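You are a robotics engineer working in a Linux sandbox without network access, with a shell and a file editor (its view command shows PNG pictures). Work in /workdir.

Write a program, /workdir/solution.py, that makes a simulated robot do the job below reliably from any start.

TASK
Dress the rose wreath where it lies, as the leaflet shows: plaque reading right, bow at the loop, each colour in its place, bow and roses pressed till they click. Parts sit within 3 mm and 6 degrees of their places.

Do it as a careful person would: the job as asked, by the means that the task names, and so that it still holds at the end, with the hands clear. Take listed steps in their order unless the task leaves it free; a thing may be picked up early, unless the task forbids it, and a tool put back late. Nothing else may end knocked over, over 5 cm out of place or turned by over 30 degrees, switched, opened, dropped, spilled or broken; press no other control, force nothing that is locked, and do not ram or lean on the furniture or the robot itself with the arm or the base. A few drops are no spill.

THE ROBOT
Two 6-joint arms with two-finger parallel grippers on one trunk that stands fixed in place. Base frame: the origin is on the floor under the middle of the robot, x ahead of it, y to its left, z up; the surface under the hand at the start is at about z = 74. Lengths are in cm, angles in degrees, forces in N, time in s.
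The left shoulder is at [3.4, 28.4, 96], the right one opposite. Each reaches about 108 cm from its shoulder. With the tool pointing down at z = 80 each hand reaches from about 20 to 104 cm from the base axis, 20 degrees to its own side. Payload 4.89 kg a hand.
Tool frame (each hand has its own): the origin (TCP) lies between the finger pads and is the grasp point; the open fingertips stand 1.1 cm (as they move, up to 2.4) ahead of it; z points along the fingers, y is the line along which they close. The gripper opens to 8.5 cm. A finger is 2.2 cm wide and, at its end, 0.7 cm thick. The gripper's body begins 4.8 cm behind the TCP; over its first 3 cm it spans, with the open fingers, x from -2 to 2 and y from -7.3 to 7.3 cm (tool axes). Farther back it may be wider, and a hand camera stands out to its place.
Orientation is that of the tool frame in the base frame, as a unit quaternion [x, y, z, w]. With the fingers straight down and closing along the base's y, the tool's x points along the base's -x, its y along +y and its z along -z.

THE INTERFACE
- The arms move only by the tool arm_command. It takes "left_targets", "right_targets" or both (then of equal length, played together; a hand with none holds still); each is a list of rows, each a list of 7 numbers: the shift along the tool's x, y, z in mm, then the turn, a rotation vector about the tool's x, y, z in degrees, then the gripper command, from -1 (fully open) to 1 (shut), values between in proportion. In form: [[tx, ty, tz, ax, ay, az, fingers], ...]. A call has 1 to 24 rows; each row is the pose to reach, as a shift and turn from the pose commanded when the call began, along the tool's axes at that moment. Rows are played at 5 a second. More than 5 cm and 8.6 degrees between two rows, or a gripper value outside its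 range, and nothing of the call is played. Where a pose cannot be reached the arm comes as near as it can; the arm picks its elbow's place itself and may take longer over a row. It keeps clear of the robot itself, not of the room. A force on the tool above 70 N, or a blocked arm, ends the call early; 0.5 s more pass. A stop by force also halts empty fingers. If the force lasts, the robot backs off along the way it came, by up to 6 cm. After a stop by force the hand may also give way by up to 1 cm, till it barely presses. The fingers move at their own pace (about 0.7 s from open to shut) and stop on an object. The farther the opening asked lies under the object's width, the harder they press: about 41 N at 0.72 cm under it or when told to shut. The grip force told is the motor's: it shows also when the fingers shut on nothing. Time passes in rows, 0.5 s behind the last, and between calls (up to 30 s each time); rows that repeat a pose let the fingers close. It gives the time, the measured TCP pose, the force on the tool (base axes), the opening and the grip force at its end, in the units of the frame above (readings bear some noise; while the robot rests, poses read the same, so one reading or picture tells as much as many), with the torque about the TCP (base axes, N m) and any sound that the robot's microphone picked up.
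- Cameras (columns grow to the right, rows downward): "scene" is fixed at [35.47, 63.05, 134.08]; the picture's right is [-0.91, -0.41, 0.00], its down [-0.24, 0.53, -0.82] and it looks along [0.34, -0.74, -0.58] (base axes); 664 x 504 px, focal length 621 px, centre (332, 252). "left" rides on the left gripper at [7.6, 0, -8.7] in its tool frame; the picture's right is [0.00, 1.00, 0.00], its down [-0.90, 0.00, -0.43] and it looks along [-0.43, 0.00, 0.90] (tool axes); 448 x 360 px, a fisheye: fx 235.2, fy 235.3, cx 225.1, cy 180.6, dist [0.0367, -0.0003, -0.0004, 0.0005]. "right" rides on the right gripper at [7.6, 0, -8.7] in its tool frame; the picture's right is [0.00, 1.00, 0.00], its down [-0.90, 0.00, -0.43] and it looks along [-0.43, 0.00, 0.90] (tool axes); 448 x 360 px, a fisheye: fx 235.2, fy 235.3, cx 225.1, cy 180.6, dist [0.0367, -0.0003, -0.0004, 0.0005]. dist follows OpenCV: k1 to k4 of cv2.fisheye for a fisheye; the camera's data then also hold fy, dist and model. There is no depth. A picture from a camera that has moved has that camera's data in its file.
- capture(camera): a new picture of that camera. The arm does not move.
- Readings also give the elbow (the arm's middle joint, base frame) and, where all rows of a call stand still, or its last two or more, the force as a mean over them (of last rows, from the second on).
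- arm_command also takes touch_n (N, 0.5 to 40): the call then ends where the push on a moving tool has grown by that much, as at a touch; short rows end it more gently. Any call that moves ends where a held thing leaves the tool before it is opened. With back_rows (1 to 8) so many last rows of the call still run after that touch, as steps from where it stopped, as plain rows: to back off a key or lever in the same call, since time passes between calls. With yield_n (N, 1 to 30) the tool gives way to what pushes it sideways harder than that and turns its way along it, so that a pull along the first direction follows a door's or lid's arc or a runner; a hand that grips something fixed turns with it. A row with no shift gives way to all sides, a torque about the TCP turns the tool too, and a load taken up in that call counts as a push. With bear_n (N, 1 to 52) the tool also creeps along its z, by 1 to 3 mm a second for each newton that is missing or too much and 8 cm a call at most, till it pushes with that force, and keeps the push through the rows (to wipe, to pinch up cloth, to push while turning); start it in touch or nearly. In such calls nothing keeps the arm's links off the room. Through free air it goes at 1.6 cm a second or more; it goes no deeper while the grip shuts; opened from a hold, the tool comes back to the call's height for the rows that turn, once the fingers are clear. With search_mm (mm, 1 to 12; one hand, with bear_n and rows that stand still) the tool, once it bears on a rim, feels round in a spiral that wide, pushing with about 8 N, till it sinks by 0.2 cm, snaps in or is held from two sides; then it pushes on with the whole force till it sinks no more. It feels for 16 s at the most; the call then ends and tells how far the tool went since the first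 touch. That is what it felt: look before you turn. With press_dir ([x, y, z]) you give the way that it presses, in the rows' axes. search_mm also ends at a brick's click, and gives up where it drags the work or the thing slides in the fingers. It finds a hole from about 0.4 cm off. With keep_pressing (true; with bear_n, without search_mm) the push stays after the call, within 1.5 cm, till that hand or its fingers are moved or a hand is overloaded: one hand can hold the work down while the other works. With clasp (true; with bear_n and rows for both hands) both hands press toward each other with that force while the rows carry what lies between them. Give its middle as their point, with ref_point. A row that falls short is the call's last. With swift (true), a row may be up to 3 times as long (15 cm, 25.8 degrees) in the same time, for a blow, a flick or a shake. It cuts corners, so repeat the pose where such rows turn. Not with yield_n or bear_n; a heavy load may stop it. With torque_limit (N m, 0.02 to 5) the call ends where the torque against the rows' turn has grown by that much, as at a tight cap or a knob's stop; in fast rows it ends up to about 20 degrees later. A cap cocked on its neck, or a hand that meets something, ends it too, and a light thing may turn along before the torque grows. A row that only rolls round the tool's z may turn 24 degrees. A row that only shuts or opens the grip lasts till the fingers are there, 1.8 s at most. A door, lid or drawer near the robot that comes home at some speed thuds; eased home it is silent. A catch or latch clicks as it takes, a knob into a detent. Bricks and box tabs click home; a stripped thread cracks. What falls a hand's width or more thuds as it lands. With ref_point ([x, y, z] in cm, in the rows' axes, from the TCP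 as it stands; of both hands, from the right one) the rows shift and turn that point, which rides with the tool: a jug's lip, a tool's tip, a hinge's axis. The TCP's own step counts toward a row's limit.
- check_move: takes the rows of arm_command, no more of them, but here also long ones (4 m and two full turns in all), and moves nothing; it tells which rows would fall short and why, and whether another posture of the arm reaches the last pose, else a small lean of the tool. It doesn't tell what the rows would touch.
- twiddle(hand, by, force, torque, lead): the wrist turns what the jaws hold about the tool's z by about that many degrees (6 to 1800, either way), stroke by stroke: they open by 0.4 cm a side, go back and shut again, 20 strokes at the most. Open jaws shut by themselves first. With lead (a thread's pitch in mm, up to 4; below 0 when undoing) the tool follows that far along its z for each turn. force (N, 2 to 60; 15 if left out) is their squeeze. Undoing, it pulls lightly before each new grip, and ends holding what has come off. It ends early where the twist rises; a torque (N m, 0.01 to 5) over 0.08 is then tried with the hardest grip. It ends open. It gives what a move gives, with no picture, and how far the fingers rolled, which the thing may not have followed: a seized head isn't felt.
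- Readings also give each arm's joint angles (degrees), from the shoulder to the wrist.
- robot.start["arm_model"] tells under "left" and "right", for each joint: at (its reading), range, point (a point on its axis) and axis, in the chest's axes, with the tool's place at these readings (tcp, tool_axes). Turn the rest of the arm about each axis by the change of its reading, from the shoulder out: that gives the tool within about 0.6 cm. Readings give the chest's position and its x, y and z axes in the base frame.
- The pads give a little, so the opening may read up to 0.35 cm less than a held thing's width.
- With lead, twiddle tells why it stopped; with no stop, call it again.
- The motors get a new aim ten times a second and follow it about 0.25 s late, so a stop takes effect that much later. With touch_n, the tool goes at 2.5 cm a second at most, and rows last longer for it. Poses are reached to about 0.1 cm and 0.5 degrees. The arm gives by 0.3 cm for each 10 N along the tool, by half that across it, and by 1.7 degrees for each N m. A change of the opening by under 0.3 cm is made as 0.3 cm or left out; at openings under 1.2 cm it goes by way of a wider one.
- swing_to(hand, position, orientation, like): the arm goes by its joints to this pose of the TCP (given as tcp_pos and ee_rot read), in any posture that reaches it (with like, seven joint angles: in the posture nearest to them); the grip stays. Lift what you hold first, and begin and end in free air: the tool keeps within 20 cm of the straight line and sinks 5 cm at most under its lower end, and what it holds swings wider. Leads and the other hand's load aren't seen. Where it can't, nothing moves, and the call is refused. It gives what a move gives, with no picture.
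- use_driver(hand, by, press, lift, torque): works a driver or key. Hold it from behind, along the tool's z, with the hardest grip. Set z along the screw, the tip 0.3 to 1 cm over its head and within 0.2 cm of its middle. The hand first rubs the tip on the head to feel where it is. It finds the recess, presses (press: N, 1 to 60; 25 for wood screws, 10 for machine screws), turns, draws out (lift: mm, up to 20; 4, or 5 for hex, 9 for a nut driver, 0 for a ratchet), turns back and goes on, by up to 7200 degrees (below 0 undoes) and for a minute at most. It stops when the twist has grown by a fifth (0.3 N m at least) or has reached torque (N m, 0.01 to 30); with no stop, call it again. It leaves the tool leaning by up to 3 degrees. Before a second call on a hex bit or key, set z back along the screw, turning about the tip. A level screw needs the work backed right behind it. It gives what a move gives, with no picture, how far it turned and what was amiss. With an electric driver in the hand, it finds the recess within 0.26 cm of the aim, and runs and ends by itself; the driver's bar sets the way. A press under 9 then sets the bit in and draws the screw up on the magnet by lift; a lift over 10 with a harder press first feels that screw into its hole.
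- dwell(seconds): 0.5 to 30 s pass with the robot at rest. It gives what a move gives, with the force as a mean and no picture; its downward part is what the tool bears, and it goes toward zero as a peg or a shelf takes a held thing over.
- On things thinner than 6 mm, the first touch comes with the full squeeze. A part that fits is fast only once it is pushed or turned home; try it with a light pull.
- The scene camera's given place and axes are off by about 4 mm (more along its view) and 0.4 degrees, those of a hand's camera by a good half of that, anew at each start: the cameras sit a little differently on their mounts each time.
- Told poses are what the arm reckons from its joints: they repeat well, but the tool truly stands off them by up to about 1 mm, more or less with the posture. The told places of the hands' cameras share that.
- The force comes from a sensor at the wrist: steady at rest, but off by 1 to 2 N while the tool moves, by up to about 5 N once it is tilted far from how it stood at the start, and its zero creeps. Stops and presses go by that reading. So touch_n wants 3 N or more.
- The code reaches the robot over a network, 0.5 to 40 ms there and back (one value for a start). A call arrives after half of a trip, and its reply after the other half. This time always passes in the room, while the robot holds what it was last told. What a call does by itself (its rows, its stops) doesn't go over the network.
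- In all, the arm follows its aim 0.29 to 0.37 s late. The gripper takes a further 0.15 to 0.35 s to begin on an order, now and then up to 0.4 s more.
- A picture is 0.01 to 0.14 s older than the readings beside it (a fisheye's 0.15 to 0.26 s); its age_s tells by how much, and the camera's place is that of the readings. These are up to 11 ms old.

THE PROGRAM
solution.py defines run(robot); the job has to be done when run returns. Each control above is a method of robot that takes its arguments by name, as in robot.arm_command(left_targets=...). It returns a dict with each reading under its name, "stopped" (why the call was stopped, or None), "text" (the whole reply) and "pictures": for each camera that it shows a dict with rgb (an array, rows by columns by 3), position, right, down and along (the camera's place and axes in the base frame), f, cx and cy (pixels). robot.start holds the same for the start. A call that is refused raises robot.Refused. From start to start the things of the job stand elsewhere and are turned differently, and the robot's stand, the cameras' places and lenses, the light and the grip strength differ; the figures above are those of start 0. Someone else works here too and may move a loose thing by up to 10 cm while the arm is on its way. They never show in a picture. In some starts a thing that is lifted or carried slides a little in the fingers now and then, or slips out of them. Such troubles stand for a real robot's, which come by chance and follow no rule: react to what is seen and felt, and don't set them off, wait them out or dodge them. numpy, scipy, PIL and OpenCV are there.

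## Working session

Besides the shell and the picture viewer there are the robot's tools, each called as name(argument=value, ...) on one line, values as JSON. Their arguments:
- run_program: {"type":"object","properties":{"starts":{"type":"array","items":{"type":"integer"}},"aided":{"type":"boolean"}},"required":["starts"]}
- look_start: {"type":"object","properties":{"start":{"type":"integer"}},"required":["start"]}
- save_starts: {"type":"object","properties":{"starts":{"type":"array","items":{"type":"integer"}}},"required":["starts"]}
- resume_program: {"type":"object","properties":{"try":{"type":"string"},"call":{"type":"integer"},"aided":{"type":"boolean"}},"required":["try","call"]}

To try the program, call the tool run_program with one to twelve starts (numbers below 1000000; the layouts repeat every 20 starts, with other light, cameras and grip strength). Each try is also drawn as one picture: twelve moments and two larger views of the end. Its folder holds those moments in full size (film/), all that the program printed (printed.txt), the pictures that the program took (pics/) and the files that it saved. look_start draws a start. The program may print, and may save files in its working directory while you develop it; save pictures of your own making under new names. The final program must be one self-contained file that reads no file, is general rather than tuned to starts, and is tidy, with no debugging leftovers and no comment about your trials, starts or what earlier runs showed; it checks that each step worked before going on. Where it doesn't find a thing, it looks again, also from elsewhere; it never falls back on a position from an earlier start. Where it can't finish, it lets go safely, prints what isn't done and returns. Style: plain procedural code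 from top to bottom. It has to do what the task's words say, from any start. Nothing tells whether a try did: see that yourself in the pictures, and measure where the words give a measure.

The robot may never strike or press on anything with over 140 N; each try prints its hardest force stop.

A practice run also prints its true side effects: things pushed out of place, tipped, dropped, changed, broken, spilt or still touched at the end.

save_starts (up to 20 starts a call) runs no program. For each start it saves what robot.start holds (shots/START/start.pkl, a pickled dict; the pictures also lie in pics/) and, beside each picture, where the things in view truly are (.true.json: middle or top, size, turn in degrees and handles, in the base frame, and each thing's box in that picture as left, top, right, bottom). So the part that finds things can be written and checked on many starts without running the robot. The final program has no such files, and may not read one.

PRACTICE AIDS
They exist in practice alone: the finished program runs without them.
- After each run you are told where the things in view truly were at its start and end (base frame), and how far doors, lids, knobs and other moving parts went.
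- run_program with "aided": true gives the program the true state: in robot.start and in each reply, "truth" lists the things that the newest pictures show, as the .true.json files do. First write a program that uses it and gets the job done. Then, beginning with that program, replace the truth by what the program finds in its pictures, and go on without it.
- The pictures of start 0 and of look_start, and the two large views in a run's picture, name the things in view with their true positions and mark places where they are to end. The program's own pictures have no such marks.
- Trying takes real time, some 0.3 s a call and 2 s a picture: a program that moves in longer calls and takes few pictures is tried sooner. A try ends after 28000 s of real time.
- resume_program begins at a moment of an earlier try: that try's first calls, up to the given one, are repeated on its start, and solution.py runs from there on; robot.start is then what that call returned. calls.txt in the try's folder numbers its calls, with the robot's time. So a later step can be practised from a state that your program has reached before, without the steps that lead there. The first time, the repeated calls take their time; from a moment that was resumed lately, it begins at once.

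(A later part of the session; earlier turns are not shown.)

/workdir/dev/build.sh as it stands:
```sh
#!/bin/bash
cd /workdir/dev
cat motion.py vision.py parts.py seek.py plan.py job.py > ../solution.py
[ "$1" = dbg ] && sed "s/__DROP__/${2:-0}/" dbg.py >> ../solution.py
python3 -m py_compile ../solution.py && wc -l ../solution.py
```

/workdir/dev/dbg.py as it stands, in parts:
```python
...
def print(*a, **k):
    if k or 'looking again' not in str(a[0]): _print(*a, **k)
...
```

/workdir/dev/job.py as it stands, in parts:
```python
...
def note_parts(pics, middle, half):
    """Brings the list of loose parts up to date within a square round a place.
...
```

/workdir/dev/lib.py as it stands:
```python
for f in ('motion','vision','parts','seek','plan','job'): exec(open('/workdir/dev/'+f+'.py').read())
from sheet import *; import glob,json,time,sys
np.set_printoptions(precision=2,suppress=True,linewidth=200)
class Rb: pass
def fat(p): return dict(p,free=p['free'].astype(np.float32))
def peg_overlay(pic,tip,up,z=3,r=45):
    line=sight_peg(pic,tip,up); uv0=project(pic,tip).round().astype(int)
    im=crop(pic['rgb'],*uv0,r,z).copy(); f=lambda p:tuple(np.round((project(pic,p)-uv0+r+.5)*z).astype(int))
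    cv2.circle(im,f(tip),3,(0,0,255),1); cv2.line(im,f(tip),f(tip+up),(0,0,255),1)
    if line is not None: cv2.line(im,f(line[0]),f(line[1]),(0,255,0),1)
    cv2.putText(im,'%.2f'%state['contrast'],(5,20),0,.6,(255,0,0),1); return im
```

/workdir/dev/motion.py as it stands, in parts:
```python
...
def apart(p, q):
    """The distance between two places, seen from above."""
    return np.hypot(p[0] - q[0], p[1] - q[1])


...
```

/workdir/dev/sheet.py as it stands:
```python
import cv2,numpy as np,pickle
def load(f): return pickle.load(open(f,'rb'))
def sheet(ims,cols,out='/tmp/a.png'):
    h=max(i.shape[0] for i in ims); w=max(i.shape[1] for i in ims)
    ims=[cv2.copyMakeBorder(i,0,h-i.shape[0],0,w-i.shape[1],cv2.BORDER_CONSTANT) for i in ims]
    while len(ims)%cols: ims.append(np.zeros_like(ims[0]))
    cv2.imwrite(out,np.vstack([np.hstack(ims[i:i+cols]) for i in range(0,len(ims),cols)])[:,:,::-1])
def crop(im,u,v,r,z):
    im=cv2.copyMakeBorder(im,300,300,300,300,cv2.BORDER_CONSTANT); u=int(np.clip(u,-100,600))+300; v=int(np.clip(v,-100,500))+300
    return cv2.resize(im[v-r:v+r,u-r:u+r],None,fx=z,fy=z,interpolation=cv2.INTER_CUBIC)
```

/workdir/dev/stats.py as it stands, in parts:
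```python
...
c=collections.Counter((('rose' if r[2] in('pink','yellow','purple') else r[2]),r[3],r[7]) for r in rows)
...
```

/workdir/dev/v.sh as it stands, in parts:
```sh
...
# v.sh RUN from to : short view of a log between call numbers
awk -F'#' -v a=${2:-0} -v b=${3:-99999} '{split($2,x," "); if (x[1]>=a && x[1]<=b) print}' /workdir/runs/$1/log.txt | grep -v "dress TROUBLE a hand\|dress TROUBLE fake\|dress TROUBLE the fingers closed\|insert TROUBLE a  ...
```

```bash
cd /workdir/dev; cat > t39.py <<'EOF'
# overview detections of the plaque against truth
exec(open('lib.py').read())
import multiprocessing as mp
cv2.setNumThreads(1)
def one(f):
    x=load(f); ring=x['ring']['left']; pics=[fat(p) for p in x['pics']]
    t=[t for t in x['truth'] or [] if 'plaque' in t['name']]
    state.update(ring=x['ring'],done=[d for d in x['done'] if d!=0],loose=[])
    note_parts(pics,ring[:3],42 if len(pics)<12 else 62)
    P=[p for k,p in state['loose'] if k=='plaque']
    d=[round(apart(p,t[0]['centre']),1) for p in P] if t else None
    return f[8:-9],len(pics),(round(t[0]['tilt']),(np.array(t[0]['centre'])-ring[:3]).round(1)) if t else None,d
if __name__=='__main__':
    L={}
    for f in sorted(glob.glob('../runs/01[678]*/*_over.pkl')):
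        x=load(f); t=[t for t in x['truth'] or [] if 'plaque' in t['name']]
        if not t or (0 in x['done']): continue
        L.setdefault((f.split('/')[2],tuple(np.round(np.array(t[0]['centre'])[:2]/2)),round(t[0]['tilt']/30)),f)
    print(len(L))
    with mp.Pool(2) as P: res=P.map(one,list(L.values()),1)
    miss=[r for r in res if not r[3] or min(r[3])>3]; extra=[r for r in res if len(r[3])>1]
    print('missed',len(miss),'extra',len(extra))
    for r in miss: print('MISS',r)
    for r in extra: print('extra',r)
EOF
time timeout 570 python3 t39.py
```

```text
48
missed 0 extra 0
real	0m30.577s
user	0m51.324s
sys	0m5.077s
```

```bash
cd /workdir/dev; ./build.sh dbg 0
```

```text
1578 ../solution.py
```

run_program(starts=[42,43,44,45,46,47,48,49,50,51,60,61], aided=true)

```text
start 42: the program ran to its end; ended at 1686 s after 959 calls; force stops 0; side effects: none; picture: runs/021_start42/film.png
truly, at the start (base frame, cm): welcome plaque middle [76.8, -7.4, 75.5], turned -179.0 degrees; pink wreath rose middle [52.0, -8.7, 75.4], turned -49.0 degrees; yellow wreath rose middle [51.8, 25.1, 75.4], turned -129.0 degrees; purple wreath rose middle [66.4, 29.5, 76.5], turned -90.0 degrees; pink wreath rose middle [66.4, 23.5, 76.5], turned -90.0 degrees; yellow wreath rose middle [69.2, -12.6, 75.8], turned -131.0 degrees; purple wreath rose middle [59.4, -6.5, 76.5], turned -90.0 degrees; pink wreath rose middle [59.4, 34.1, 76.2], turned -74.0 degrees; yellow wreath rose middle [69.3, -5.0, 75.8], turned -78.0 degrees; card bow middle [79.3, 29.7, 75.9], turned -42.0 degrees; wreath ring middle [67.3, 8.5, 75.5], turned -90.0 degrees; wreath project board middle [68.9, 8.5, 75.0], turned -90.0 degrees
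truly, at the end (base frame, cm): welcome plaque middle [65.9, 8.6, 76.1], turned -90.0 degrees; pink wreath rose middle [59.0, 6.1, 76.6], turned -21.0 degrees; yellow wreath rose middle [58.9, 11.1, 76.6], turned 168.0 degrees; purple wreath rose middle [62.2, 15.0, 76.6], turned -49.0 degrees; pink wreath rose middle [67.1, 15.9, 76.6], turned -99.0 degrees; yellow wreath rose middle [67.2, 1.4, 76.6], turned -105.0 degrees; purple wreath rose middle [62.2, 2.2, 76.6], turned -73.0 degrees; pink wreath rose middle [71.6, 3.9, 76.6], turned -95.0 degrees; yellow wreath rose middle [71.5, 13.4, 76.6], turned -119.0 degrees; card bow middle [72.3, 8.7, 76.4], turned -90.0 degrees; wreath ring middle [67.3, 8.6, 75.5], turned -90.0 degrees; wreath project board middle [68.9, 8.5, 75.0], turned -90.0 degrees
the wreath is dressed

start 43: the program ran to its end; ended at 828 s after 455 calls; force stops 0; side effects: none; picture: runs/021_start43/film.png
truly, at the start (base frame, cm): welcome plaque middle [75.1, -6.1, 75.5], turned 14.0 degrees; pink wreath rose middle [60.6, -19.2, 76.2], turned 23.0 degrees; yellow wreath rose middle [50.7, 17.1, 75.4], turned -173.0 degrees; purple wreath rose middle [66.4, 29.5, 76.5], turned -90.0 degrees; pink wreath rose middle [66.4, 23.5, 76.5], turned -90.0 degrees; yellow wreath rose middle [69.3, -12.7, 75.8], turned -25.0 degrees; purple wreath rose middle [52.3, -6.9, 75.4], turned -115.0 degrees; pink wreath rose middle [52.3, 31.1, 75.4], turned -23.0 degrees; yellow wreath rose middle [66.4, -6.5, 76.5], turned -90.0 degrees; card bow middle [76.6, 26.3, 76.2], turned -90.0 degrees; wreath ring middle [67.3, 8.5, 75.5], turned -90.0 degrees; wreath project board middle [68.9, 8.5, 75.0], turned -90.0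 degrees
truly, at the end (base frame, cm): welcome plaque middle [65.9, 8.3, 76.1], turned -90.0 degrees; pink wreath rose middle [59.0, 5.8, 76.6], turned 84.0 degrees; yellow wreath rose middle [71.5, 13.2, 76.6], turned 143.0 degrees; purple wreath rose middle [62.1, 14.8, 76.6], turned -49.0 degrees; pink wreath rose middle [67.1, 15.7, 76.6], turned -105.0 degrees; yellow wreath rose middle [67.2, 1.1, 76.6], turned 15.0 degrees; purple wreath rose middle [62.2, 1.9, 76.6], turned -7.0 degrees; pink wreath rose middle [71.6, 3.7, 76.6], turned 25.0 degrees; yellow wreath rose middle [58.9, 10.8, 76.6], turned -81.0 degrees; card bow middle [72.3, 8.4, 76.4], turned -89.0 degrees; wreath ring middle [67.3, 8.4, 75.5], turned -90.0 degrees; wreath project board middle [68.9, 8.5, 75.0], turned -90.0 degrees
the wreath is dressed

start 44: the program ran to its end; ended at 1306 s after 765 calls; force stops 0; side effects: none; picture: runs/021_start44/film.png
truly, at the start (base frame, cm): welcome plaque middle [76.1, -19.4, 75.5], turned -166.0 degrees; pink wreath rose middle [54.4, -22.5, 76.5], turned -90.0 degrees; yellow wreath rose middle [48.6, 17.5, 75.4], turned -130.0 degrees; purple wreath rose middle [64.3, 20.3, 75.8], turned -158.0 degrees; pink wreath rose middle [61.4, 13.5, 76.5], turned -90.0 degrees; yellow wreath rose middle [68.1, -21.1, 76.2], turned 40.0 degrees; purple wreath rose middle [47.7, -16.7, 75.4], turned 38.0 degrees; pink wreath rose middle [54.0, 29.1, 76.2], turned 141.0 degrees; yellow wreath rose middle [61.4, -16.5, 76.5], turned -90.0 degrees; card bow middle [71.2, 19.8, 75.9], turned -128.0 degrees; wreath ring middle [62.3, -1.5, 75.5], turned -90.0 degrees; wreath project board middle [63.9, -1.5, 75.0],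 turned -90.0 degrees; lace bobbin middle [94.4, -57.5, 78.5], turned 90.0 degrees
truly, at the end (base frame, cm): welcome plaque middle [60.9, -1.4, 76.1], turned -90.0 degrees; pink wreath rose middle [66.6, -6.1, 76.6], turned 59.0 degrees; yellow wreath rose middle [66.6, 3.4, 76.6], turned -123.0 degrees; purple wreath rose middle [57.2, 5.1, 76.6], turned -151.0 degrees; pink wreath rose middle [62.2, 5.9, 76.6], turned -161.0 degrees; yellow wreath rose middle [54.0, 1.2, 76.6], turned 46.0 degrees; purple wreath rose middle [57.2, -7.7, 76.6], turned 150.0 degrees; pink wreath rose middle [53.9, -3.9, 76.6], turned 135.0 degrees; yellow wreath rose middle [62.2, -8.6, 76.6], turned -17.0 degrees; card bow middle [67.3, -1.4, 76.4], turned -90.0 degrees; wreath ring middle [62.3, -1.3, 75.5], turned -90.0 degrees; wreath project board middle [63.9, -1.5, 75.0], turned -90.0 degrees; lace bobbin middle [94.4, -57.5, 78.5], turned 90.0 degrees
the wreath is dressed

start 45: the program ran to its end; ended at 1363 s after 757 calls; force stops 0; side effects: none; picture: runs/021_start45/film.png
truly, at the start (base frame, cm): welcome plaque middle [83.8, -14.7, 75.5], turned 124.0 degrees; pink wreath rose middle [64.4, -17.5, 76.5], turned -90.0 degrees; yellow wreath rose middle [57.8, 11.1, 75.4], turned 28.0 degrees; purple wreath rose middle [71.4, 24.5, 76.5], turned -90.0 degrees; pink wreath rose middle [71.4, 18.5, 76.5], turned -90.0 degrees; yellow wreath rose middle [71.4, -17.5, 76.5], turned -90.0 degrees; purple wreath rose middle [56.1, -15.7, 75.4], turned -31.0 degrees; pink wreath rose middle [59.6, 25.9, 76.2], turned 35.0 degrees; yellow wreath rose middle [74.6, -11.3, 75.8], turned -94.0 degrees; card bow middle [84.2, 19.4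, 76.4], turned -103.0 degrees; wreath ring middle [72.3, 3.5, 75.5], turned -90.0 degrees; wreath project board middle [73.9, 3.5, 75.0], turned -90.0 degrees
truly, at the end (base frame, cm): welcome plaque middle [70.9, 3.4, 76.1], turned -91.0 degrees; pink wreath rose middle [76.5, -1.4, 76.6], turned -166.0 degrees; yellow wreath rose middle [76.6, 8.1, 76.6], turned 31.0 degrees; purple wreath rose middle [67.2, 9.8, 76.6], turned -37.0 degrees; pink wreath rose middle [72.2, 10.7, 76.6], turned -103.0 degrees; yellow wreath rose middle [72.1, -3.9, 76.6], turned -15.0 degrees; purple wreath rose middle [67.2, -3.0, 76.6], turned 119.0 degrees; pink wreath rose middle [63.9, 0.9, 76.6], turned 51.0 degrees; yellow wreath rose middle [64.0, 6.0, 76.6], turned -45.0 degrees; card bow middle [77.3, 3.4, 76.4], turned -90.0 degrees; wreath ring middle [72.3, 3.4, 75.5], turned -90.0 degrees; wreath project board middle [73.9, 3.5, 75.0], turned -90.0 degrees
the wreath is dressed

start 46: the program ran to its end; ended at 921 s after 500 calls; force stops 0; side effects: none; picture: runs/021_start46/film.png
truly, at the start (base frame, cm): welcome plaque middle [76.5, -14.3, 75.5], turned 177.0 degrees; pink wreath rose middle [51.7, -27.5, 76.2], turned -63.0 degrees; yellow wreath rose middle [46.4, 12.8, 75.4], turned 15.0 degrees; purple wreath rose middle [61.4, 19.5, 76.5], turned -90.0 degrees; pink wreath rose middle [61.4, 13.5, 76.5], turned -90.0 degrees; yellow wreath rose middle [64.9, -23.2, 76.2], turned -63.0 degrees; purple wreath rose middle [49.7, -17.2, 76.2], turned -84.0 degrees; pink wreath rose middle [49.3, 20.8, 76.2], turned -33.0 degrees; yellow wreath rose middle [61.4, -16.5, 76.5], turned -90.0 degrees; card bow middle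 [75.0, 17.7, 75.9], turned -3.0 degrees; wreath ring middle [62.3, -1.5, 75.5], turned -90.0 degrees; wreath project board middle [63.9, -1.5, 75.0], turned -90.0 degrees
truly, at the end (base frame, cm): welcome plaque middle [60.9, -1.6, 76.1], turned -90.0 degrees; pink wreath rose middle [66.5, -6.3, 76.6], turned -73.0 degrees; yellow wreath rose middle [66.5, 3.3, 76.6], turned 119.0 degrees; purple wreath rose middle [57.1, 4.9, 76.6], turned 143.0 degrees; pink wreath rose middle [62.1, 5.8, 76.6], turned 92.0 degrees; yellow wreath rose middle [53.9, 1.0, 76.6], turned 13.0 degrees; purple wreath rose middle [57.2, -7.9, 76.6], turned -137.0 degrees; pink wreath rose middle [53.9, -4.0, 76.6], turned -15.0 degrees; yellow wreath rose middle [62.1, -8.8, 76.6], turned 16.0 degrees; card bow middle [67.2, -1.5, 76.4], turned -91.0 degrees; wreath ring middle [62.3, -1.5, 75.5], turned -90.0 degrees; wreath project board middle [63.9, -1.5, 75.0], turned -90.0 degrees
the wreath is dressed

start 47: the program ran to its end; ended at 1282 s after 749 calls; force stops 0; side effects: none; picture: runs/021_start47/film.png
truly, at the start (base frame, cm): welcome plaque middle [82.6, -4.3, 75.5], turned -101.0 degrees; pink wreath rose middle [56.5, -16.2, 76.2], turned 149.0 degrees; yellow wreath rose middle [52.4, 23.3, 75.4], turned 120.0 degrees; purple wreath rose middle [66.4, 29.5, 76.5], turned -90.0 degrees; pink wreath rose middle [66.4, 23.5, 76.5], turned -90.0 degrees; yellow wreath rose middle [66.4, -12.5, 76.5], turned -90.0 degrees; purple wreath rose middle [54.3, -6.9, 76.2], turned -116.0 degrees; pink wreath rose middle [58.6, 36.5, 76.2], turned -131.0 degrees; yellow wreath rose middle [73.0, -6.9, 76.2], turned 103.0 degrees;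 card bow middle [79.0, 25.8, 76.4], turned -56.0 degrees; wreath ring middle [67.3, 8.5, 75.5], turned -90.0 degrees; wreath project board middle [68.9, 8.5, 75.0], turned -90.0 degrees
truly, at the end (base frame, cm): welcome plaque middle [65.9, 8.4, 76.1], turned -90.0 degrees; pink wreath rose middle [67.2, 15.7, 76.6], turned 175.0 degrees; yellow wreath rose middle [71.6, 13.2, 76.6], turned -45.0 degrees; purple wreath rose middle [62.2, 14.9, 76.6], turned -16.0 degrees; pink wreath rose middle [71.6, 3.7, 76.6], turned -60.0 degrees; yellow wreath rose middle [67.2, 1.2, 76.6], turned -9.0 degrees; purple wreath rose middle [62.2, 2.0, 76.6], turned -179.0 degrees; pink wreath rose middle [59.0, 5.9, 76.6], turned -118.0 degrees; yellow wreath rose middle [59.0, 11.0, 76.6], turned 176.0 degrees; card bow middle [72.3, 8.5, 76.4], turned -90.0 degrees; wreath ring middle [67.3, 8.5, 75.5], turned -90.0 degrees; wreath project board middle [68.9, 8.5, 75.0], turned -90.0 degrees
the wreath is dressed

start 48: the program ran to its end; ended at 1401 s after 777 calls; force stops 0; side effects: none; picture: runs/021_start48/film.png
truly, at the start (base frame, cm): welcome plaque middle [79.1, -17.5, 75.5], turned -164.0 degrees; pink wreath rose middle [58.2, -25.3, 76.2], turned -112.0 degrees; yellow wreath rose middle [53.5, 18.7, 75.4], turned -164.0 degrees; purple wreath rose middle [66.4, 24.5, 76.5], turned -90.0 degrees; pink wreath rose middle [66.4, 18.5, 76.5], turned -90.0 degrees; yellow wreath rose middle [70.6, -18.2, 76.2], turned -110.0 degrees; purple wreath rose middle [59.4, -11.5, 76.5], turned -90.0 degrees; pink wreath rose middle [54.9, 24.3, 76.2], turned 162.0 degrees; yellow wreath rose middle [71.9, -9.5, 76.2], turned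 -105.0 degrees; card bow middle [79.2, 19.3, 75.9], turned -5.0 degrees; wreath ring middle [67.3, 3.5, 75.5], turned -90.0 degrees; wreath project board middle [68.9, 3.5, 75.0], turned -90.0 degrees; wreath leaflet middle [95.7, 1.4, 87.3], turned -92.0 degrees
truly, at the end (base frame, cm): welcome plaque middle [65.9, 3.3, 76.1], turned -90.0 degrees; pink wreath rose middle [71.5, -1.4, 76.6], turned -30.0 degrees; yellow wreath rose middle [71.5, 8.2, 76.6], turned 159.0 degrees; purple wreath rose middle [62.1, 9.8, 76.6], turned 122.0 degrees; pink wreath rose middle [58.9, 0.9, 76.6], turned -64.0 degrees; yellow wreath rose middle [67.1, -3.9, 76.6], turned -25.0 degrees; purple wreath rose middle [62.2, -3.0, 76.6], turned -60.0 degrees; pink wreath rose middle [67.1, 10.7, 76.6], turned 105.0 degrees; yellow wreath rose middle [58.9, 5.9, 76.6], turned -16.0 degrees; card bow middle [72.2, 3.4, 76.4], turned -90.0 degrees; wreath ring middle [67.3, 3.4, 75.5], turned -90.0 degrees; wreath project board middle [68.9, 3.5, 75.0], turned -90.0 degrees; wreath leaflet middle [95.7, 1.4, 87.3], turned -92.0 degrees
the wreath is dressed

start 49: the program ran to its end; ended at 1107 s after 628 calls; force stops 0; side effects: none; picture: runs/021_start49/film.png
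truly, at the start (base frame, cm): welcome plaque middle [81.6, -17.1, 75.5], turned 11.0 degrees; pink wreath rose middle [64.8, -26.2, 76.2], turned -88.0 degrees; yellow wreath rose middle [57.6, 21.5, 75.3], turned -67.0 degrees; purple wreath rose middle [71.4, 24.5, 76.5], turned -90.0 degrees; pink wreath rose middle [71.4, 18.5, 76.5], turned -90.0 degrees; yellow wreath rose middle [71.4, -17.5, 76.5], turned -90.0 degrees; purple wreath rose middle [60.8, -11.5, 76.2], turned 134.0 degrees; pink wreath rose middle [64.4, 24.5, 76.5], turned -90.0 degrees; yellow wreath rose middle [71.4, -11.5, 76.5], turned -90.0 degrees; card bow middle [76.5, 24.5, 76.4], turned 72.0 degrees; wreath ring middle [72.3, 3.5, 75.5], turned -90.0 degrees; wreath project board middle [73.9, 3.5, 75.0], turned -90.0 degrees
truly, at the end (base frame, cm): welcome plaque middle [71.0, 3.4, 76.1], turned -90.0 degrees; pink wreath rose middle [76.6, -1.3, 76.6], turned 4.0 degrees; yellow wreath rose middle [76.6, 8.2, 76.6], turned -90.0 degrees; purple wreath rose middle [67.2, 9.8, 76.6], turned -47.0 degrees; pink wreath rose middle [72.2, 10.7, 76.6], turned -94.0 degrees; yellow wreath rose middle [72.3, -3.9, 76.6], turned 24.0 degrees; purple wreath rose middle [67.3, -3.0, 76.6], turned -91.0 degrees; pink wreath rose middle [64.0, 0.8, 76.6], turned -60.0 degrees; yellow wreath rose middle [64.0, 5.9, 76.6], turned -32.0 degrees; card bow middle [77.3, 3.4, 76.4], turned -89.0 degrees; wreath ring middle [72.4, 3.4, 75.5], turned -90.0 degrees; wreath project board middle [73.9, 3.5, 75.0], turned -90.0 degrees
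the wreath is dressed

start 50: the program ran to its end; ended at 820 s after 434 calls; force stops 0; side effects: none; picture: runs/021_start50/film.png
truly, at the start (base frame, cm): welcome plaque middle [66.7, -12.9, 75.5], turned -80.0 degrees; pink wreath rose middle [47.8, -19.6, 75.4], turned -110.0 degrees; yellow wreath rose middle [45.9, 22.8, 75.4], turned -33.0 degrees; purple wreath rose middle [61.4, 24.5, 76.5], turned -90.0 degrees; pink wreath rose middle [61.4, 18.5, 76.5], turned -90.0 degrees; yellow wreath rose middle [61.4, -17.5, 76.5], turned -90.0 degrees; purple wreath rose middle [44.8, -12.5, 75.4], turned -5.0 degrees; pink wreath rose middle [47.4, 31.0, 75.4], turned 76.0 degrees; yellow wreath rose middle [61.4, -11.5, 76.5], turned -90.0 degrees; card bow middle [67.4, 18.5, 75.9], turned -111.0 degrees; wreath ring middle [62.3, 3.5, 75.5], turned -90.0 degrees; wreath project board middle [63.9, 3.5, 75.0], turned -90.0 degrees; wreath leaflet middle [91.4, 5.4, 87.3], turned -88.0 degrees; lace bobbin middle [94.4, -52.5, 78.5], turned 90.0 degrees
truly, at the end (base frame, cm): welcome plaque middle [60.9, 3.4, 76.1], turned -91.0 degrees; pink wreath rose middle [66.5, -1.3, 76.6], turned -161.0 degrees; yellow wreath rose middle [66.6, 8.2, 76.6], turned -30.0 degrees; purple wreath rose middle [57.2, 9.9, 76.6], turned 141.0 degrees; pink wreath rose middle [62.2, 10.7, 76.6], turned 15.0 degrees; yellow wreath rose middle [62.1, -3.8, 76.6], turned 15.0 degrees; purple wreath rose middle [57.1, -2.9, 76.6], turned 116.0 degrees; pink wreath rose middle [53.9, 1.0, 76.6], turned -9.0 degrees; yellow wreath rose middle [53.9, 6.0, 76.6], turned -71.0 degrees; card bow middle [67.3, 3.4, 76.4], turned -90.0 degrees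; wreath ring middle [62.3, 3.4, 75.5], turned -90.0 degrees; wreath project board middle [63.9, 3.5, 75.0], turned -90.0 degrees; wreath leaflet middle [91.4, 5.4, 87.3], turned -88.0 degrees; lace bobbin middle [94.4, -52.5, 78.5], turned 90.0 degrees
the wreath is dressed

start 51: the program ran to its end; ended at 1019 s after 577 calls; force stops 0; side effects: none; picture: runs/021_start51/film.png
truly, at the start (base frame, cm): welcome plaque middle [87.6, -7.4, 75.5], turned 179.0 degrees; pink wreath rose middle [64.0, -8.4, 76.2], turned 11.0 degrees; yellow wreath rose middle [69.4, 23.5, 76.5], turned -90.0 degrees; purple wreath rose middle [76.4, 29.5, 76.5], turned -90.0 degrees; pink wreath rose middle [76.4, 23.5, 76.5], turned -90.0 degrees; yellow wreath rose middle [76.4, -12.5, 76.5], turned -90.0 degrees; purple wreath rose middle [69.4, -6.5, 76.5], turned -90.0 degrees; pink wreath rose middle [68.6, 33.9, 76.2], turned 81.0 degrees; yellow wreath rose middle [76.4, -6.5, 76.5], turned -90.0 degrees; card bow middle [85.3, 23.2, 75.9], turned -102.0 degrees; wreath ring middle [77.3, 8.5, 75.5], turned -90.0 degrees; wreath project board middle [78.9, 8.5, 75.0], turned -90.0 degrees
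truly, at the end (base frame, cm): welcome plaque middle [76.0, 8.5, 76.1], turned -90.0 degrees; pink wreath rose middle [69.0, 6.0, 76.6], turned 70.0 degrees; yellow wreath rose middle [69.0, 11.1, 76.6], turned -90.0 degrees; purple wreath rose middle [72.2, 15.0, 76.6], turned -38.0 degrees; pink wreath rose middle [81.6, 3.8, 76.6], turned 150.0 degrees; yellow wreath rose middle [77.3, 1.3, 76.6], turned -105.0 degrees; purple wreath rose middle [72.3, 2.1, 76.6], turned -169.0 degrees; pink wreath rose middle [77.2, 15.9, 76.6], turned 75.0 degrees; yellow wreath rose middle [81.6, 13.3, 76.6], turned -89.0 degrees; card bow middle [82.3, 8.6, 76.4], turned -90.0 degrees; wreath ring middle [77.4, 8.6, 75.5], turned -90.0 degrees; wreath project board middle [78.9, 8.5, 75.0], turned -90.0 degrees
the wreath is dressed

start 60: the program ran to its end; ended at 1129 s after 639 calls; force stops 0; side effects: none; picture: runs/021_start60/film.png
truly, at the start (base frame, cm): welcome plaque middle [85.9, -19.5, 75.8], turned -90.0 degrees; pink wreath rose middle [66.4, -23.3, 76.2], turned -170.0 degrees; yellow wreath rose middle [61.8, 14.0, 75.4], turned 144.0 degrees; purple wreath rose middle [80.0, 20.7, 75.8], turned 163.0 degrees; pink wreath rose middle [76.4, 13.5, 76.5], turned -90.0 degrees; yellow wreath rose middle [79.6, -23.2, 75.8], turned -63.0 degrees; purple wreath rose middle [63.4, -15.7, 75.4], turned 130.0 degrees; pink wreath rose middle [64.3, 26.3, 76.2], turned 50.0 degrees; yellow wreath rose middle [79.7, -16.6, 76.2], turned 127.0 degrees; card bow middle [84.9, 16.5, 76.2], turned -90.0 degrees; wreath ring middle [77.3, -1.5, 75.5], turned -90.0 degrees; wreath project board middle [78.9, -1.5, 75.0], turned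 -90.0 degrees
truly, at the end (base frame, cm): welcome plaque middle [75.9, -1.5, 76.1], turned -91.0 degrees; pink wreath rose middle [81.5, -6.3, 76.6], turned -135.0 degrees; yellow wreath rose middle [81.6, 3.2, 76.6], turned 120.0 degrees; purple wreath rose middle [72.3, 5.0, 76.6], turned -17.0 degrees; pink wreath rose middle [77.3, 5.8, 76.6], turned -91.0 degrees; yellow wreath rose middle [77.1, -8.8, 76.6], turned -15.0 degrees; purple wreath rose middle [72.1, -7.8, 76.6], turned 77.0 degrees; pink wreath rose middle [68.9, -3.9, 76.6], turned 149.0 degrees; yellow wreath rose middle [69.0, 1.1, 76.6], turned 45.0 degrees; card bow middle [82.3, -1.6, 76.4], turned -91.0 degrees; wreath ring middle [77.3, -1.5, 75.5], turned -91.0 degrees; wreath project board middle [78.9, -1.5, 75.0], turned -90.0 degrees
the wreath is dressed

start 61: the program ran to its end; ended at 856 s after 458 calls; force stops 0; side effects: none; picture: runs/021_start61/film.png
truly, at the start (base frame, cm): welcome plaque middle [83.4, -21.0, 75.5], turned -19.0 degrees; pink wreath rose middle [65.3, -30.3, 75.8], turned 106.0 degrees; yellow wreath rose middle [64.4, 8.5, 76.5], turned -90.0 degrees; purple wreath rose middle [71.4, 14.5, 76.5], turned -90.0 degrees; pink wreath rose middle [71.4, 8.5, 76.5], turned -90.0 degrees; yellow wreath rose middle [71.4, -27.5, 76.5], turned -90.0 degrees; purple wreath rose middle [57.6, -23.8, 75.4], turned -153.0 degrees; pink wreath rose middle [62.3, 22.4, 76.2], turned 97.0 degrees; yellow wreath rose middle [71.4, -21.5, 76.5], turned -90.0 degrees; card bow middle [77.9, 14.5, 75.9], turned -52.0 degrees; wreath ring middle [72.3, -6.5, 75.5], turned -90.0 degrees; wreath project board middle [73.9, -6.5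, 75.0], turned -90.0 degrees
truly, at the end (base frame, cm): welcome plaque middle [71.0, -6.4, 76.1], turned -90.0 degrees; pink wreath rose middle [76.6, -11.2, 76.6], turned -120.0 degrees; yellow wreath rose middle [76.6, -1.7, 76.6], turned -91.0 degrees; purple wreath rose middle [67.2, 0.0, 76.6], turned 141.0 degrees; pink wreath rose middle [72.2, 0.8, 76.6], turned -105.0 degrees; yellow wreath rose middle [64.0, -3.9, 76.6], turned 167.0 degrees; purple wreath rose middle [67.2, -12.9, 76.6], turned -22.0 degrees; pink wreath rose middle [64.0, -9.0, 76.6], turned 113.0 degrees; yellow wreath rose middle [72.2, -13.7, 76.6], turned 25.0 degrees; card bow middle [77.3, -6.4, 76.4], turned -90.0 degrees; wreath ring middle [72.4, -6.4, 75.5], turned -90.0 degrees; wreath project board middle [73.9, -6.5, 75.0], turned -90.0 degrees
the wreath is dressed
```

```bash
cd /workdir; cat > dev/t40.py <<'EOF'
import glob,re,sys,collections,numpy as np
D=[];C=collections.Counter()
for f in sorted(glob.glob(f'runs/{sys.argv[1]}_*/log.txt')):
    L=open(f).read().splitlines(); last=None; took=False; c=collections.Counter()
    for l in L:
        w=l.split()
        if w[1]=='weight':
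            if took: D.append((float(w[2])-last,f[5:-8],w[0])); took=False
            else: last=float(w[2])
        if w[1]=='took': took=True
        if w[1]=='plan': took=False
        if w[1]=='dress' or w[1]=='free_hands': c[' '.join(w[3:])[-32:]]+=1
        if w[1]=='heard' and 'snap' not in l: c['heard '+' '.join(w[2:])[:30]]+=1
    print(f[5:-8],dict(c)); C+=c
d=np.array([x[0] for x in D]); print(len(d),np.percentile(d,[0,5,50,95,100])); print([x for x in D if abs(x[0])>.35]); print(C)
EOF
python3 dev/t40.py 021; cd dev; python3 stats.py 021
```

```text
021_start42 {'the part is stuck': 10, 'the part is not where it was': 2, 'the part lies badly': 3, 'ded pose is now the measured one': 2}
021_start43 {'the part is stuck': 2}
021_start44 {'ded pose is now the measured one': 5, 'the part is stuck': 6}
021_start45 {'the peg does not find its hole': 1, 'the part is stuck': 4, 'ded pose is now the measured one': 3}
021_start46 {'ded pose is now the measured one': 2, 'the part is stuck': 1}
021_start47 {'the part is stuck': 6, 'ded pose is now the measured one': 4, 'he part is not down in its place': 1}
021_start48 {'the part is stuck': 3, 'ded pose is now the measured one': 6}
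021_start49 {'the part is stuck': 4, "eld part's pegs are not made out": 1}
021_start50 {'ded pose is now the measured one': 1}
021_start51 {'the part is stuck': 2, 'ded pose is now the measured one': 3}
021_start60 {'ded pose is now the measured one': 5, 'the part is stuck': 2}
021_start61 {'the part is stuck': 1, 'ded pose is now the measured one': 1}
205 [-0.9  -0.4   0.3   0.98  1.6 ]
[(0.5, '021_start42', '129s/80/#44'), (0.8, '021_start42', '181s/129/#68'), (1.5, '021_start42', '405s/270/#158'), (0.8, '021_start42', '479s/322/#193'), (1.3, '021_start42', '543s/379/#229'), (1.6, '021_start42', '676s/488/#294'), (0.9, '021_start42', '751s/545/#330'), (-0.5, '021_start42', '957s/678/#407'), (0.7, '021_start42', '1036s/734/#437'), (0.6000000000000001, '021_start42', '1083s/772/#460'), (0.7000000000000002, '021_start42', '1163s/828/#495'), (0.5, '021_start42', '1315s/934/#560'), (0.8, '021_start42', '1363s/977/#581'), (0.4, '021_start42', '1514s/1104/#650'), (-0.3999999999999999, '021_start42', '1821s/1372/#792'), (0.5, '021_start42', '1894s/1448/#832'), (0.6, '021_start43', '350s/229/#125'), (-0.4, '021_start43', '521s/358/#195'), (0.6, '021_start43', '594s/418/#229'), (1.5, '021_start43', '674s/483/#264'), (0.7000000000000001, '021_start43', '720s/525/#290'), (0.5, '021_start43', '879s/638/#356'), (0.5, '021_start43', '1085s/775/#428'), (0.40000000000000013, '021_start44', '344s/227/#118'), (0.7, '021_start44', '695s/491/#267'), (0.7, '021_start44', '793s/573/#320'), (1.1, '021_start44', '845s/614/#346'), (0.4, '021_start44', '1032s/735/#426'), (1.2, '021_start44', '1130s/795/#461'), (0.6, '021_start44', '1179s/832/#486'), (1.1, '021_start44', '1486s/1038/#603'), (0.40000000000000013, '021_start44', '1529s/1076/#629'), (1.0, '021_start44', '1624s/1147/#667'), (0.6, '021_start44',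 '1692s/1203/#705'), (0.9000000000000001, '021_start45', '546s/325/#176'), (0.6000000000000001, '021_start45', '691s/444/#243'), (-0.4, '021_start45', '1258s/836/#461'), (0.6000000000000001, '021_start45', '1370s/911/#502'), (0.7, '021_start45', '1415s/950/#527'), (0.4, '021_start45', '1741s/1228/#686'), (0.39999999999999997, '021_start45', '1829s/1312/#731'), (0.9, '021_start46', '635s/432/#236'), (-0.4, '021_start46', '676s/469/#261'), (0.40000000000000013, '021_start46', '945s/657/#364'), (0.5, '021_start46', '1076s/734/#405'), (0.8999999999999999, '021_start47', '119s/77/#44'), (0.8999999999999999, '021_start47', '301s/191/#110'), (0.5, '021_start47', '355s/232/#135'), (0.6, '021_start47', '404s/271/#157'), (-0.5, '021_start47', '465s/319/#186'), (0.9000000000000001, '021_start47', '950s/667/#384'), (1.1, '021_start47', '1052s/739/#433'), (0.6000000000000001, '021_start47', '1299s/910/#533'), (0.6, '021_start47', '1419s/1000/#590'), (0.49999999999999994, '021_start47', '1597s/1132/#664'), (0.7, '021_start47', '1675s/1195/#698'), (0.8, '021_start48', '119s/78/#44'), (0.8999999999999999, '021_start48', '176s/118/#68'), (0.4, '021_start48', '335s/221/#127'), (0.4, '021_start48', '445s/298/#168'), (0.6, '021_start48', '577s/409/#230'), (0.8999999999999999, '021_start48', '668s/493/#276'), (0.6, '021_start48', '713s/532/#301'), (0.4, '021_start48', '1308s/890/#500'), (0.6, '021_start48', '1590s/1095/#611'), (0.5, '021_start48', '1721s/1212/#677'), (0.8, '021_start49', '127s/80/#45'), (0.5, '021_start49', '504s/307/#170'), (0.5, '021_start49', '600s/383/#212'), (1.1, '021_start49', '636s/418/#232'), (0.7, '021_start49', '677s/455/#256'), (0.3999999999999999, '021_start49', '751s/512/#293'), (0.4, '021_start49', '1146s/770/#437'), (0.6, '021_start49', '1240s/835/#473'), (0.6000000000000001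, '021_start49', '1340s/898/#508'), (0.6, '021_start50', '117s/80/#44'), (0.4, '021_start50', '380s/245/#128'), (0.5, '021_start50', '468s/311/#163'), (0.4, '021_start50', '697s/498/#266'), (0.5, '021_start50', '1006s/689/#371'), (0.8, '021_start51', '130s/82/#45'), (0.6000000000000001, '021_start51', '179s/122/#69'), (-0.49999999999999994, '021_start51', '329s/215/#126'), (-0.4, '021_start51', '792s/557/#315'), (0.5, '021_start51', '901s/621/#353'), (0.4, '021_start51', '1264s/859/#486'), (0.4, '021_start51', '1332s/907/#516'), (-0.7, '021_start60', '242s/161/#88'), (0.7999999999999999, '021_start60', '708s/501/#283'), (1.1, '021_start60', '753s/542/#309'), (-0.9, '021_start60', '824s/596/#346'), (0.39999999999999997, '021_start60', '1113s/781/#450'), (-0.5, '021_start60', '1224s/852/#489'), (0.4, '021_start60', '1337s/925/#529'), (0.4, '021_start60', '1431s/988/#564'), (-0.40000000000000013, '021_start60', '1477s/1025/#586'), (0.7, '021_start61', '263s/164/#88'), (-0.6000000000000001, '021_start61', '318s/204/#112'), (0.5, '021_start61', '507s/346/#187'), (0.4, '021_start61', '754s/538/#292'), (-0.6, '021_start61', '1145s/792/#429')]
Counter({'the part is stuck': 41, 'ded pose is now the measured one': 32, 'the part lies badly': 3, 'the part is not where it was': 2, 'the peg does not find its hole': 1, 'he part is not down in its place': 1, "eld part's pegs are not made out": 1})
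('bow', 'RELAY', 'ok') 9
('bow', 'direct', 'ok') 23
('plaque', 'RELAY', 'ok') 6
('plaque', 'direct', 'ok') 24
('rose', 'RELAY', 'ok') 2
('rose', 'direct', 'ok') 141
```

View /workdir/runs/021_start42/film.png

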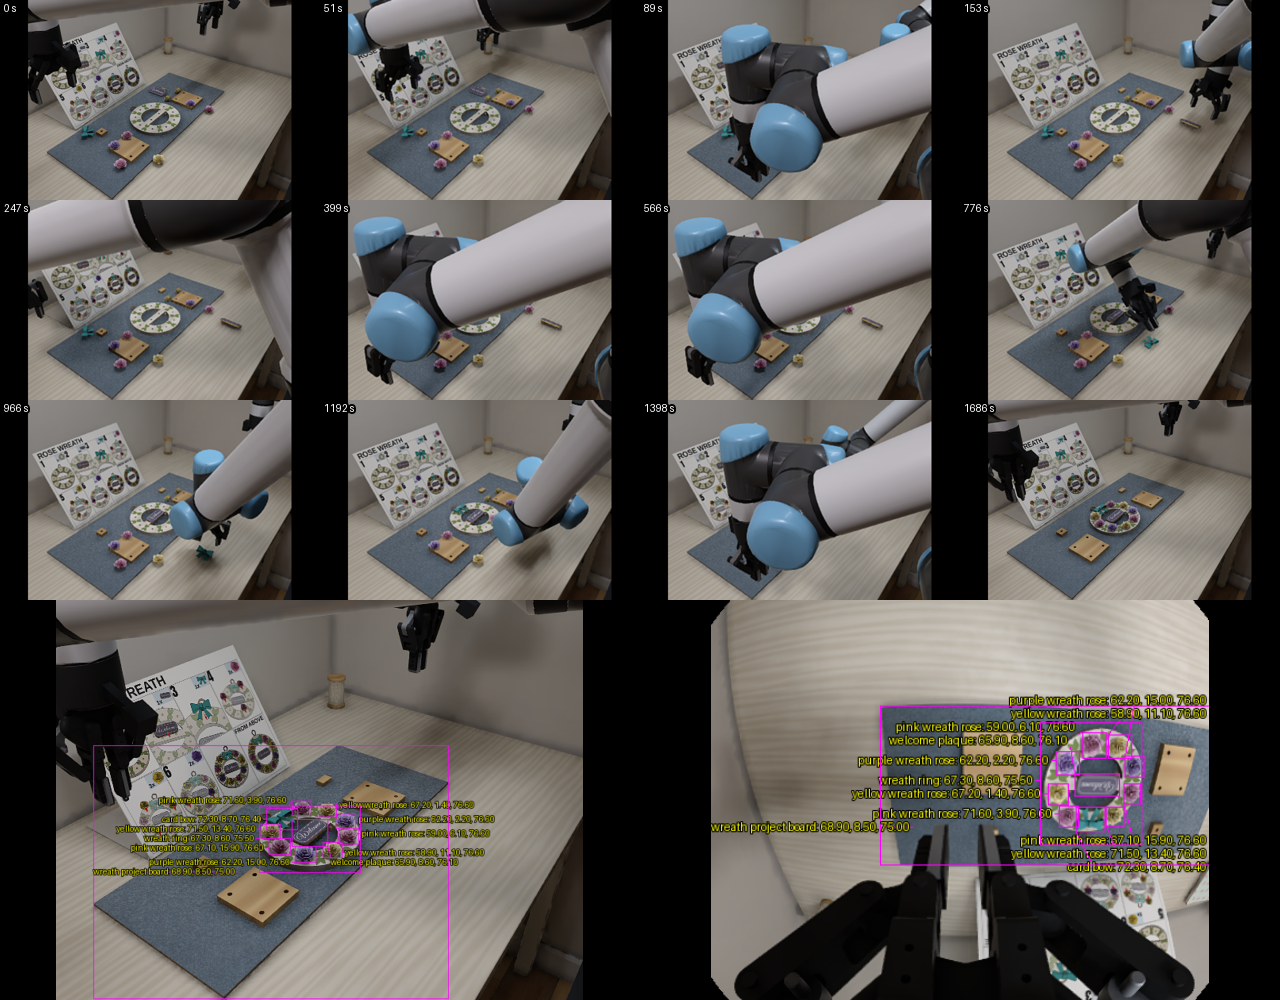

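```bash
cd /workdir; for s in 42 44 45 46 47 48 50 51 60 61; do echo "== $s"; grep -v weight runs/021_start$s/log.txt | awk '/STOPPED/{print "   ", p2; print "   ", p1; print $0} {p2=p1; p1=$0}' | cut -c1-120 | sed 's/stopped in //; s/the commanded pose.*//' ; done
```

```text
== 42
    954s/676/#405 took 5.21 18.2 cmd 4.9
    986s/696/#415 held [ 0.07 -0.    0.13  0.13 -1.06  0.   -0.24 -0.01 -0.01] res 0.4 [41.47  1.35 81.45] err [0.07 0.0
993s/702/#417 STOPPED row 9 (left hand): the held thing left the tool; 
    1955s/1495/#857 plan right 8 direct c0.2 w3.3 lean 0+0 bite 0.60 shift 0.0
    1966s/1511/#864 took 3.27 13.2 cmd 3.0
1971s/1516/#868 STOPPED row 4 (right hand): the held thing left the tool; 
== 44
    222s/148/#81 plan left 1 direct c1.0 w1.3 lean 20+10 bite 0.30 shift 0.0
    245s/165/#86 took 1.29 5.6 cmd 0.85
276s/182/#95 STOPPED row 15 (left hand): the held thing left the tool; 
    340s/225/#116 took 5.21 4.6 cmd 4.9
    378s/250/#128 held [ 0.01  0.1   0.1  -3.19  4.78  0.   -0.12  0.01 -0.01] res 0.8 [36.19 -1.38 81.93] err [-0.01 -0
384s/254/#130 STOPPED row 9 (right hand): the held thing left the tool; 
    724s/513/#283 plan right 2 direct c0.0 w3.3 lean 0+0 bite 0.60 shift 0.0
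    737s/526/#290 took 3.31 5.3 cmd 3.0
752s/538/#297 STOPPED row 14 (right hand): the held thing left the tool; 
    916s/655/#375 plan right 2 direct c1.9 w3.3 lean 30+25 bite 0.60 shift 0.0
    931s/670/#383 took 3.27 9.8 cmd 2.7
954s/684/#390 STOPPED row 22 (right hand): the held thing left the tool; 
    1677s/1184/#695 plan right 8 direct c0.2 w3.3 lean 0+0 bite 0.60 shift 0.0
    1690s/1201/#703 took 3.19 8.8 cmd 2.7
1701s/1211/#710 STOPPED row 7 (right hand): the held thing left the tool; 
== 45
    791s/524/#288 took 5.21 18.6 cmd 4.9
    822s/541/#298 held [ 0.01  0.06 -0.02 -1.55  2.47  0.   -0.08  0.    0.  ] res 0.5 [46.27  0.25 82.79] err [-0.03  0
829s/546/#300 STOPPED row 7 (left hand): the held thing left the tool; 
    1166s/766/#422 plan right 2 direct c0.0 w3.3 lean 0+0 bite 0.60 shift 0.0
    1180s/780/#429 took 3.32 7.2 cmd 3.0
1211s/799/#438 STOPPED row 23 (right hand): the held thing left the tool; 
    1692s/1169/#653 plan right 8 direct c0.2 w3.3 lean 0+0 bite 0.60 shift 0.0
    1702s/1184/#660 took 3.23 3.9 cmd 3.0
1708s/1191/#664 STOPPED row 16 (right hand): the held thing left the tool; 
== 46
    577s/386/#207 held [-0.02 -0.   -0.04  0.06  0.01 -0.   -0.11  0.    0.  ] res 0.1 [35.78  0.83 82.28] err [-0.02  0
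    592s/396/#211 ring_now [-0.02 -0.21  0.   -0.11]
594s/397/#212 STOPPED row 6 (left hand): the held thing left the tool; 
    752s/524/#290 plan left 7 direct c0.0 w3.3 lean 0+0 bite 0.60 shift 0.0
    764s/539/#297 took 3.25 8.0 cmd 3.0
788s/556/#306 STOPPED row 11 (left hand): the held thing left the tool; 
== 47
    391s/258/#149 plan left 1 direct c1.8 w5.2 lean 33+25 bite 0.30 shift 0.0
    402s/269/#155 took 5.2 17.6 cmd 4.9
420s/283/#164 STOPPED row 10 (left hand): the held thing left the tool; 
    776s/559/#318 plan left 3 direct c0.0 w3.3 lean 0+0 bite 0.60 shift 0.0
    790s/571/#325 took 3.23 5.1 cmd 3.0
795s/574/#329 STOPPED row 1 (left hand): the held thing left the tool; 
    982s/688/#400 plan left 2 direct c0.0 w3.3 lean 0+0 bite 0.60 shift 0.0
    996s/700/#407 took 3.33 8.1 cmd 3.0
1007s/706/#411 STOPPED row 15 (left hand): the held thing left the tool; 
    1344s/946/#556 took 3.28 4.9 cmd 3.0
    1372s/964/#566 held [ 0.03  0.01 -0.13 -0.58  0.34  0.   -0.11  0.01  0.02] res 0.7 [40.89  0.76 82.47] err [-0.01  
1379s/969/#568 STOPPED row 8 (left hand): the held thing left the tool; 
== 48
    431s/283/#161 plan left 1 direct c0.9 w1.3 lean 20+10 bite 0.30 shift 0.0
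    443s/296/#166 took 1.35 23.8 cmd 0.85
451s/303/#170 STOPPED row 18 (left hand): the held thing left the tool; 
    561s/394/#221 plan left 3 direct c0.0 w3.3 lean 0+0 bite 0.60 shift 0.0
    574s/407/#228 took 3.24 9.7 cmd 3.0
581s/414/#232 STOPPED row 14 (left hand): the held thing left the tool; 
    811s/589/#332 plan left 4 direct c3.4 w3.3 lean 43+40 bite 0.45 shift 0.0
    830s/606/#340 took 3.24 11.2 cmd 3.0
861s/624/#349 STOPPED row 21 (left hand): the held thing left the tool; 
    1127s/773/#434 feel 0.94 [-0.02  0.01]
    1137s/776/#436 pressed 8 z 78.80 3.24 9.8
1153s/787/#441 STOPPED row 17 (left hand): the held thing left the tool; 
    1661s/1154/#643 took 3.24 8.9 cmd 3.0
    1683s/1173/#653 held [-0.14 -0.02  0.11 -1.18 -3.7  -0.   -0.19  0.01 -0.01] res 1.0 [40.85 -0.86 82.3 ] err [-0.05 
1689s/1180/#655 STOPPED row 16 (right hand): the held thing left the tool; 
    1791s/1272/#708 plan left 9 direct c0.2 w3.3 lean 0+0 bite 0.60 shift 0.0
    1801s/1287/#715 took 3.33 12.8 cmd 3.0
1811s/1299/#722 STOPPED row 6 (left hand): the held thing left the tool; 
== 50
    527s/358/#189 plan left 4 direct c0.0 w3.3 lean 0+0 bite 0.60 shift 0.0
    541s/373/#196 took 3.31 7.3 cmd 3.0
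560s/389/#205 STOPPED row 5 (left hand): the held thing left the tool; 
== 51
    248s/160/#97 plan right None RELAY c1.2 w7.8 lean 2+30 bite 0.30 shift 0.0
    264s/172/#102 took 7.9 20.2 cmd 7.45
284s/184/#109 STOPPED row 12 (right hand): the held thing left the tool; 
    720s/502/#281 took 3.23 6.0 cmd 3.0
    747s/520/#291 held [-0.07 -0.01 -0.07 -0.92  0.5  -0.   -0.2   0.    0.01] res 0.4 [50.9   0.91 82.42] err [0.1  0.0
752s/525/#293 STOPPED row 7 (left hand): the held thing left the tool; 
    1183s/795/#449 plan right 8 direct c0.2 w3.3 lean 0+0 bite 0.60 shift 0.0
    1199s/810/#456 took 3.27 7.4 cmd 3.0
1216s/822/#463 STOPPED row 7 (right hand): the held thing left the tool; 
    1245s/842/#477 plan left 9 direct c1.0 w3.3 lean 26+20 bite 0.60 shift 0.0
    1258s/857/#484 took 3.23 6.8 cmd 3.0
1284s/871/#493 STOPPED row 6 (left hand): the held thing left the tool; 
== 60
    225s/146/#80 plan left 1 direct c0.0 w5.2 lean 0+0 bite 0.45 shift 0.0
    240s/159/#86 took 5.21 17.1 cmd 4.9
262s/173/#93 STOPPED row 18 (left hand): the held thing left the tool; 
    508s/328/#181 plan left 3 direct c0.0 w3.3 lean 0+0 bite 0.60 shift 0.0
    519s/341/#188 took 3.27 7.2 cmd 3.0
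532s/353/#195 STOPPED row 11 (left hand): the held thing left the tool; 
    634s/434/#244 plan left 4 direct c0.0 w3.3 lean 0+0 bite 0.60 shift 0.0
    647s/448/#251 took 3.27 7.2 cmd 3.0
667s/464/#260 STOPPED row 12 (left hand): the held thing left the tool; 
    925s/652/#377 plan right 5 direct c0.2 w3.3 lean 5+5 bite 0.45 shift -0.0
    942s/665/#384 took 3.23 6.6 cmd 3.0
964s/679/#391 STOPPED row 21 (right hand): the held thing left the tool; 
    1413s/973/#555 plan left 9 direct c1.4 w3.3 lean 26+30 bite 0.60 shift 0.0
    1428s/986/#562 took 3.23 8.4 cmd 3.0
1439s/993/#566 STOPPED row 16 (left hand): the held thing left the tool; 
== 61
    841s/588/#318 plan right 6 direct c0.0 w3.3 lean 0+0 bite 0.60 shift 0.0
    859s/602/#325 took 3.33 7.7 cmd 3.0
882s/617/#332 STOPPED row 22 (right hand): the held thing left the tool; 
```

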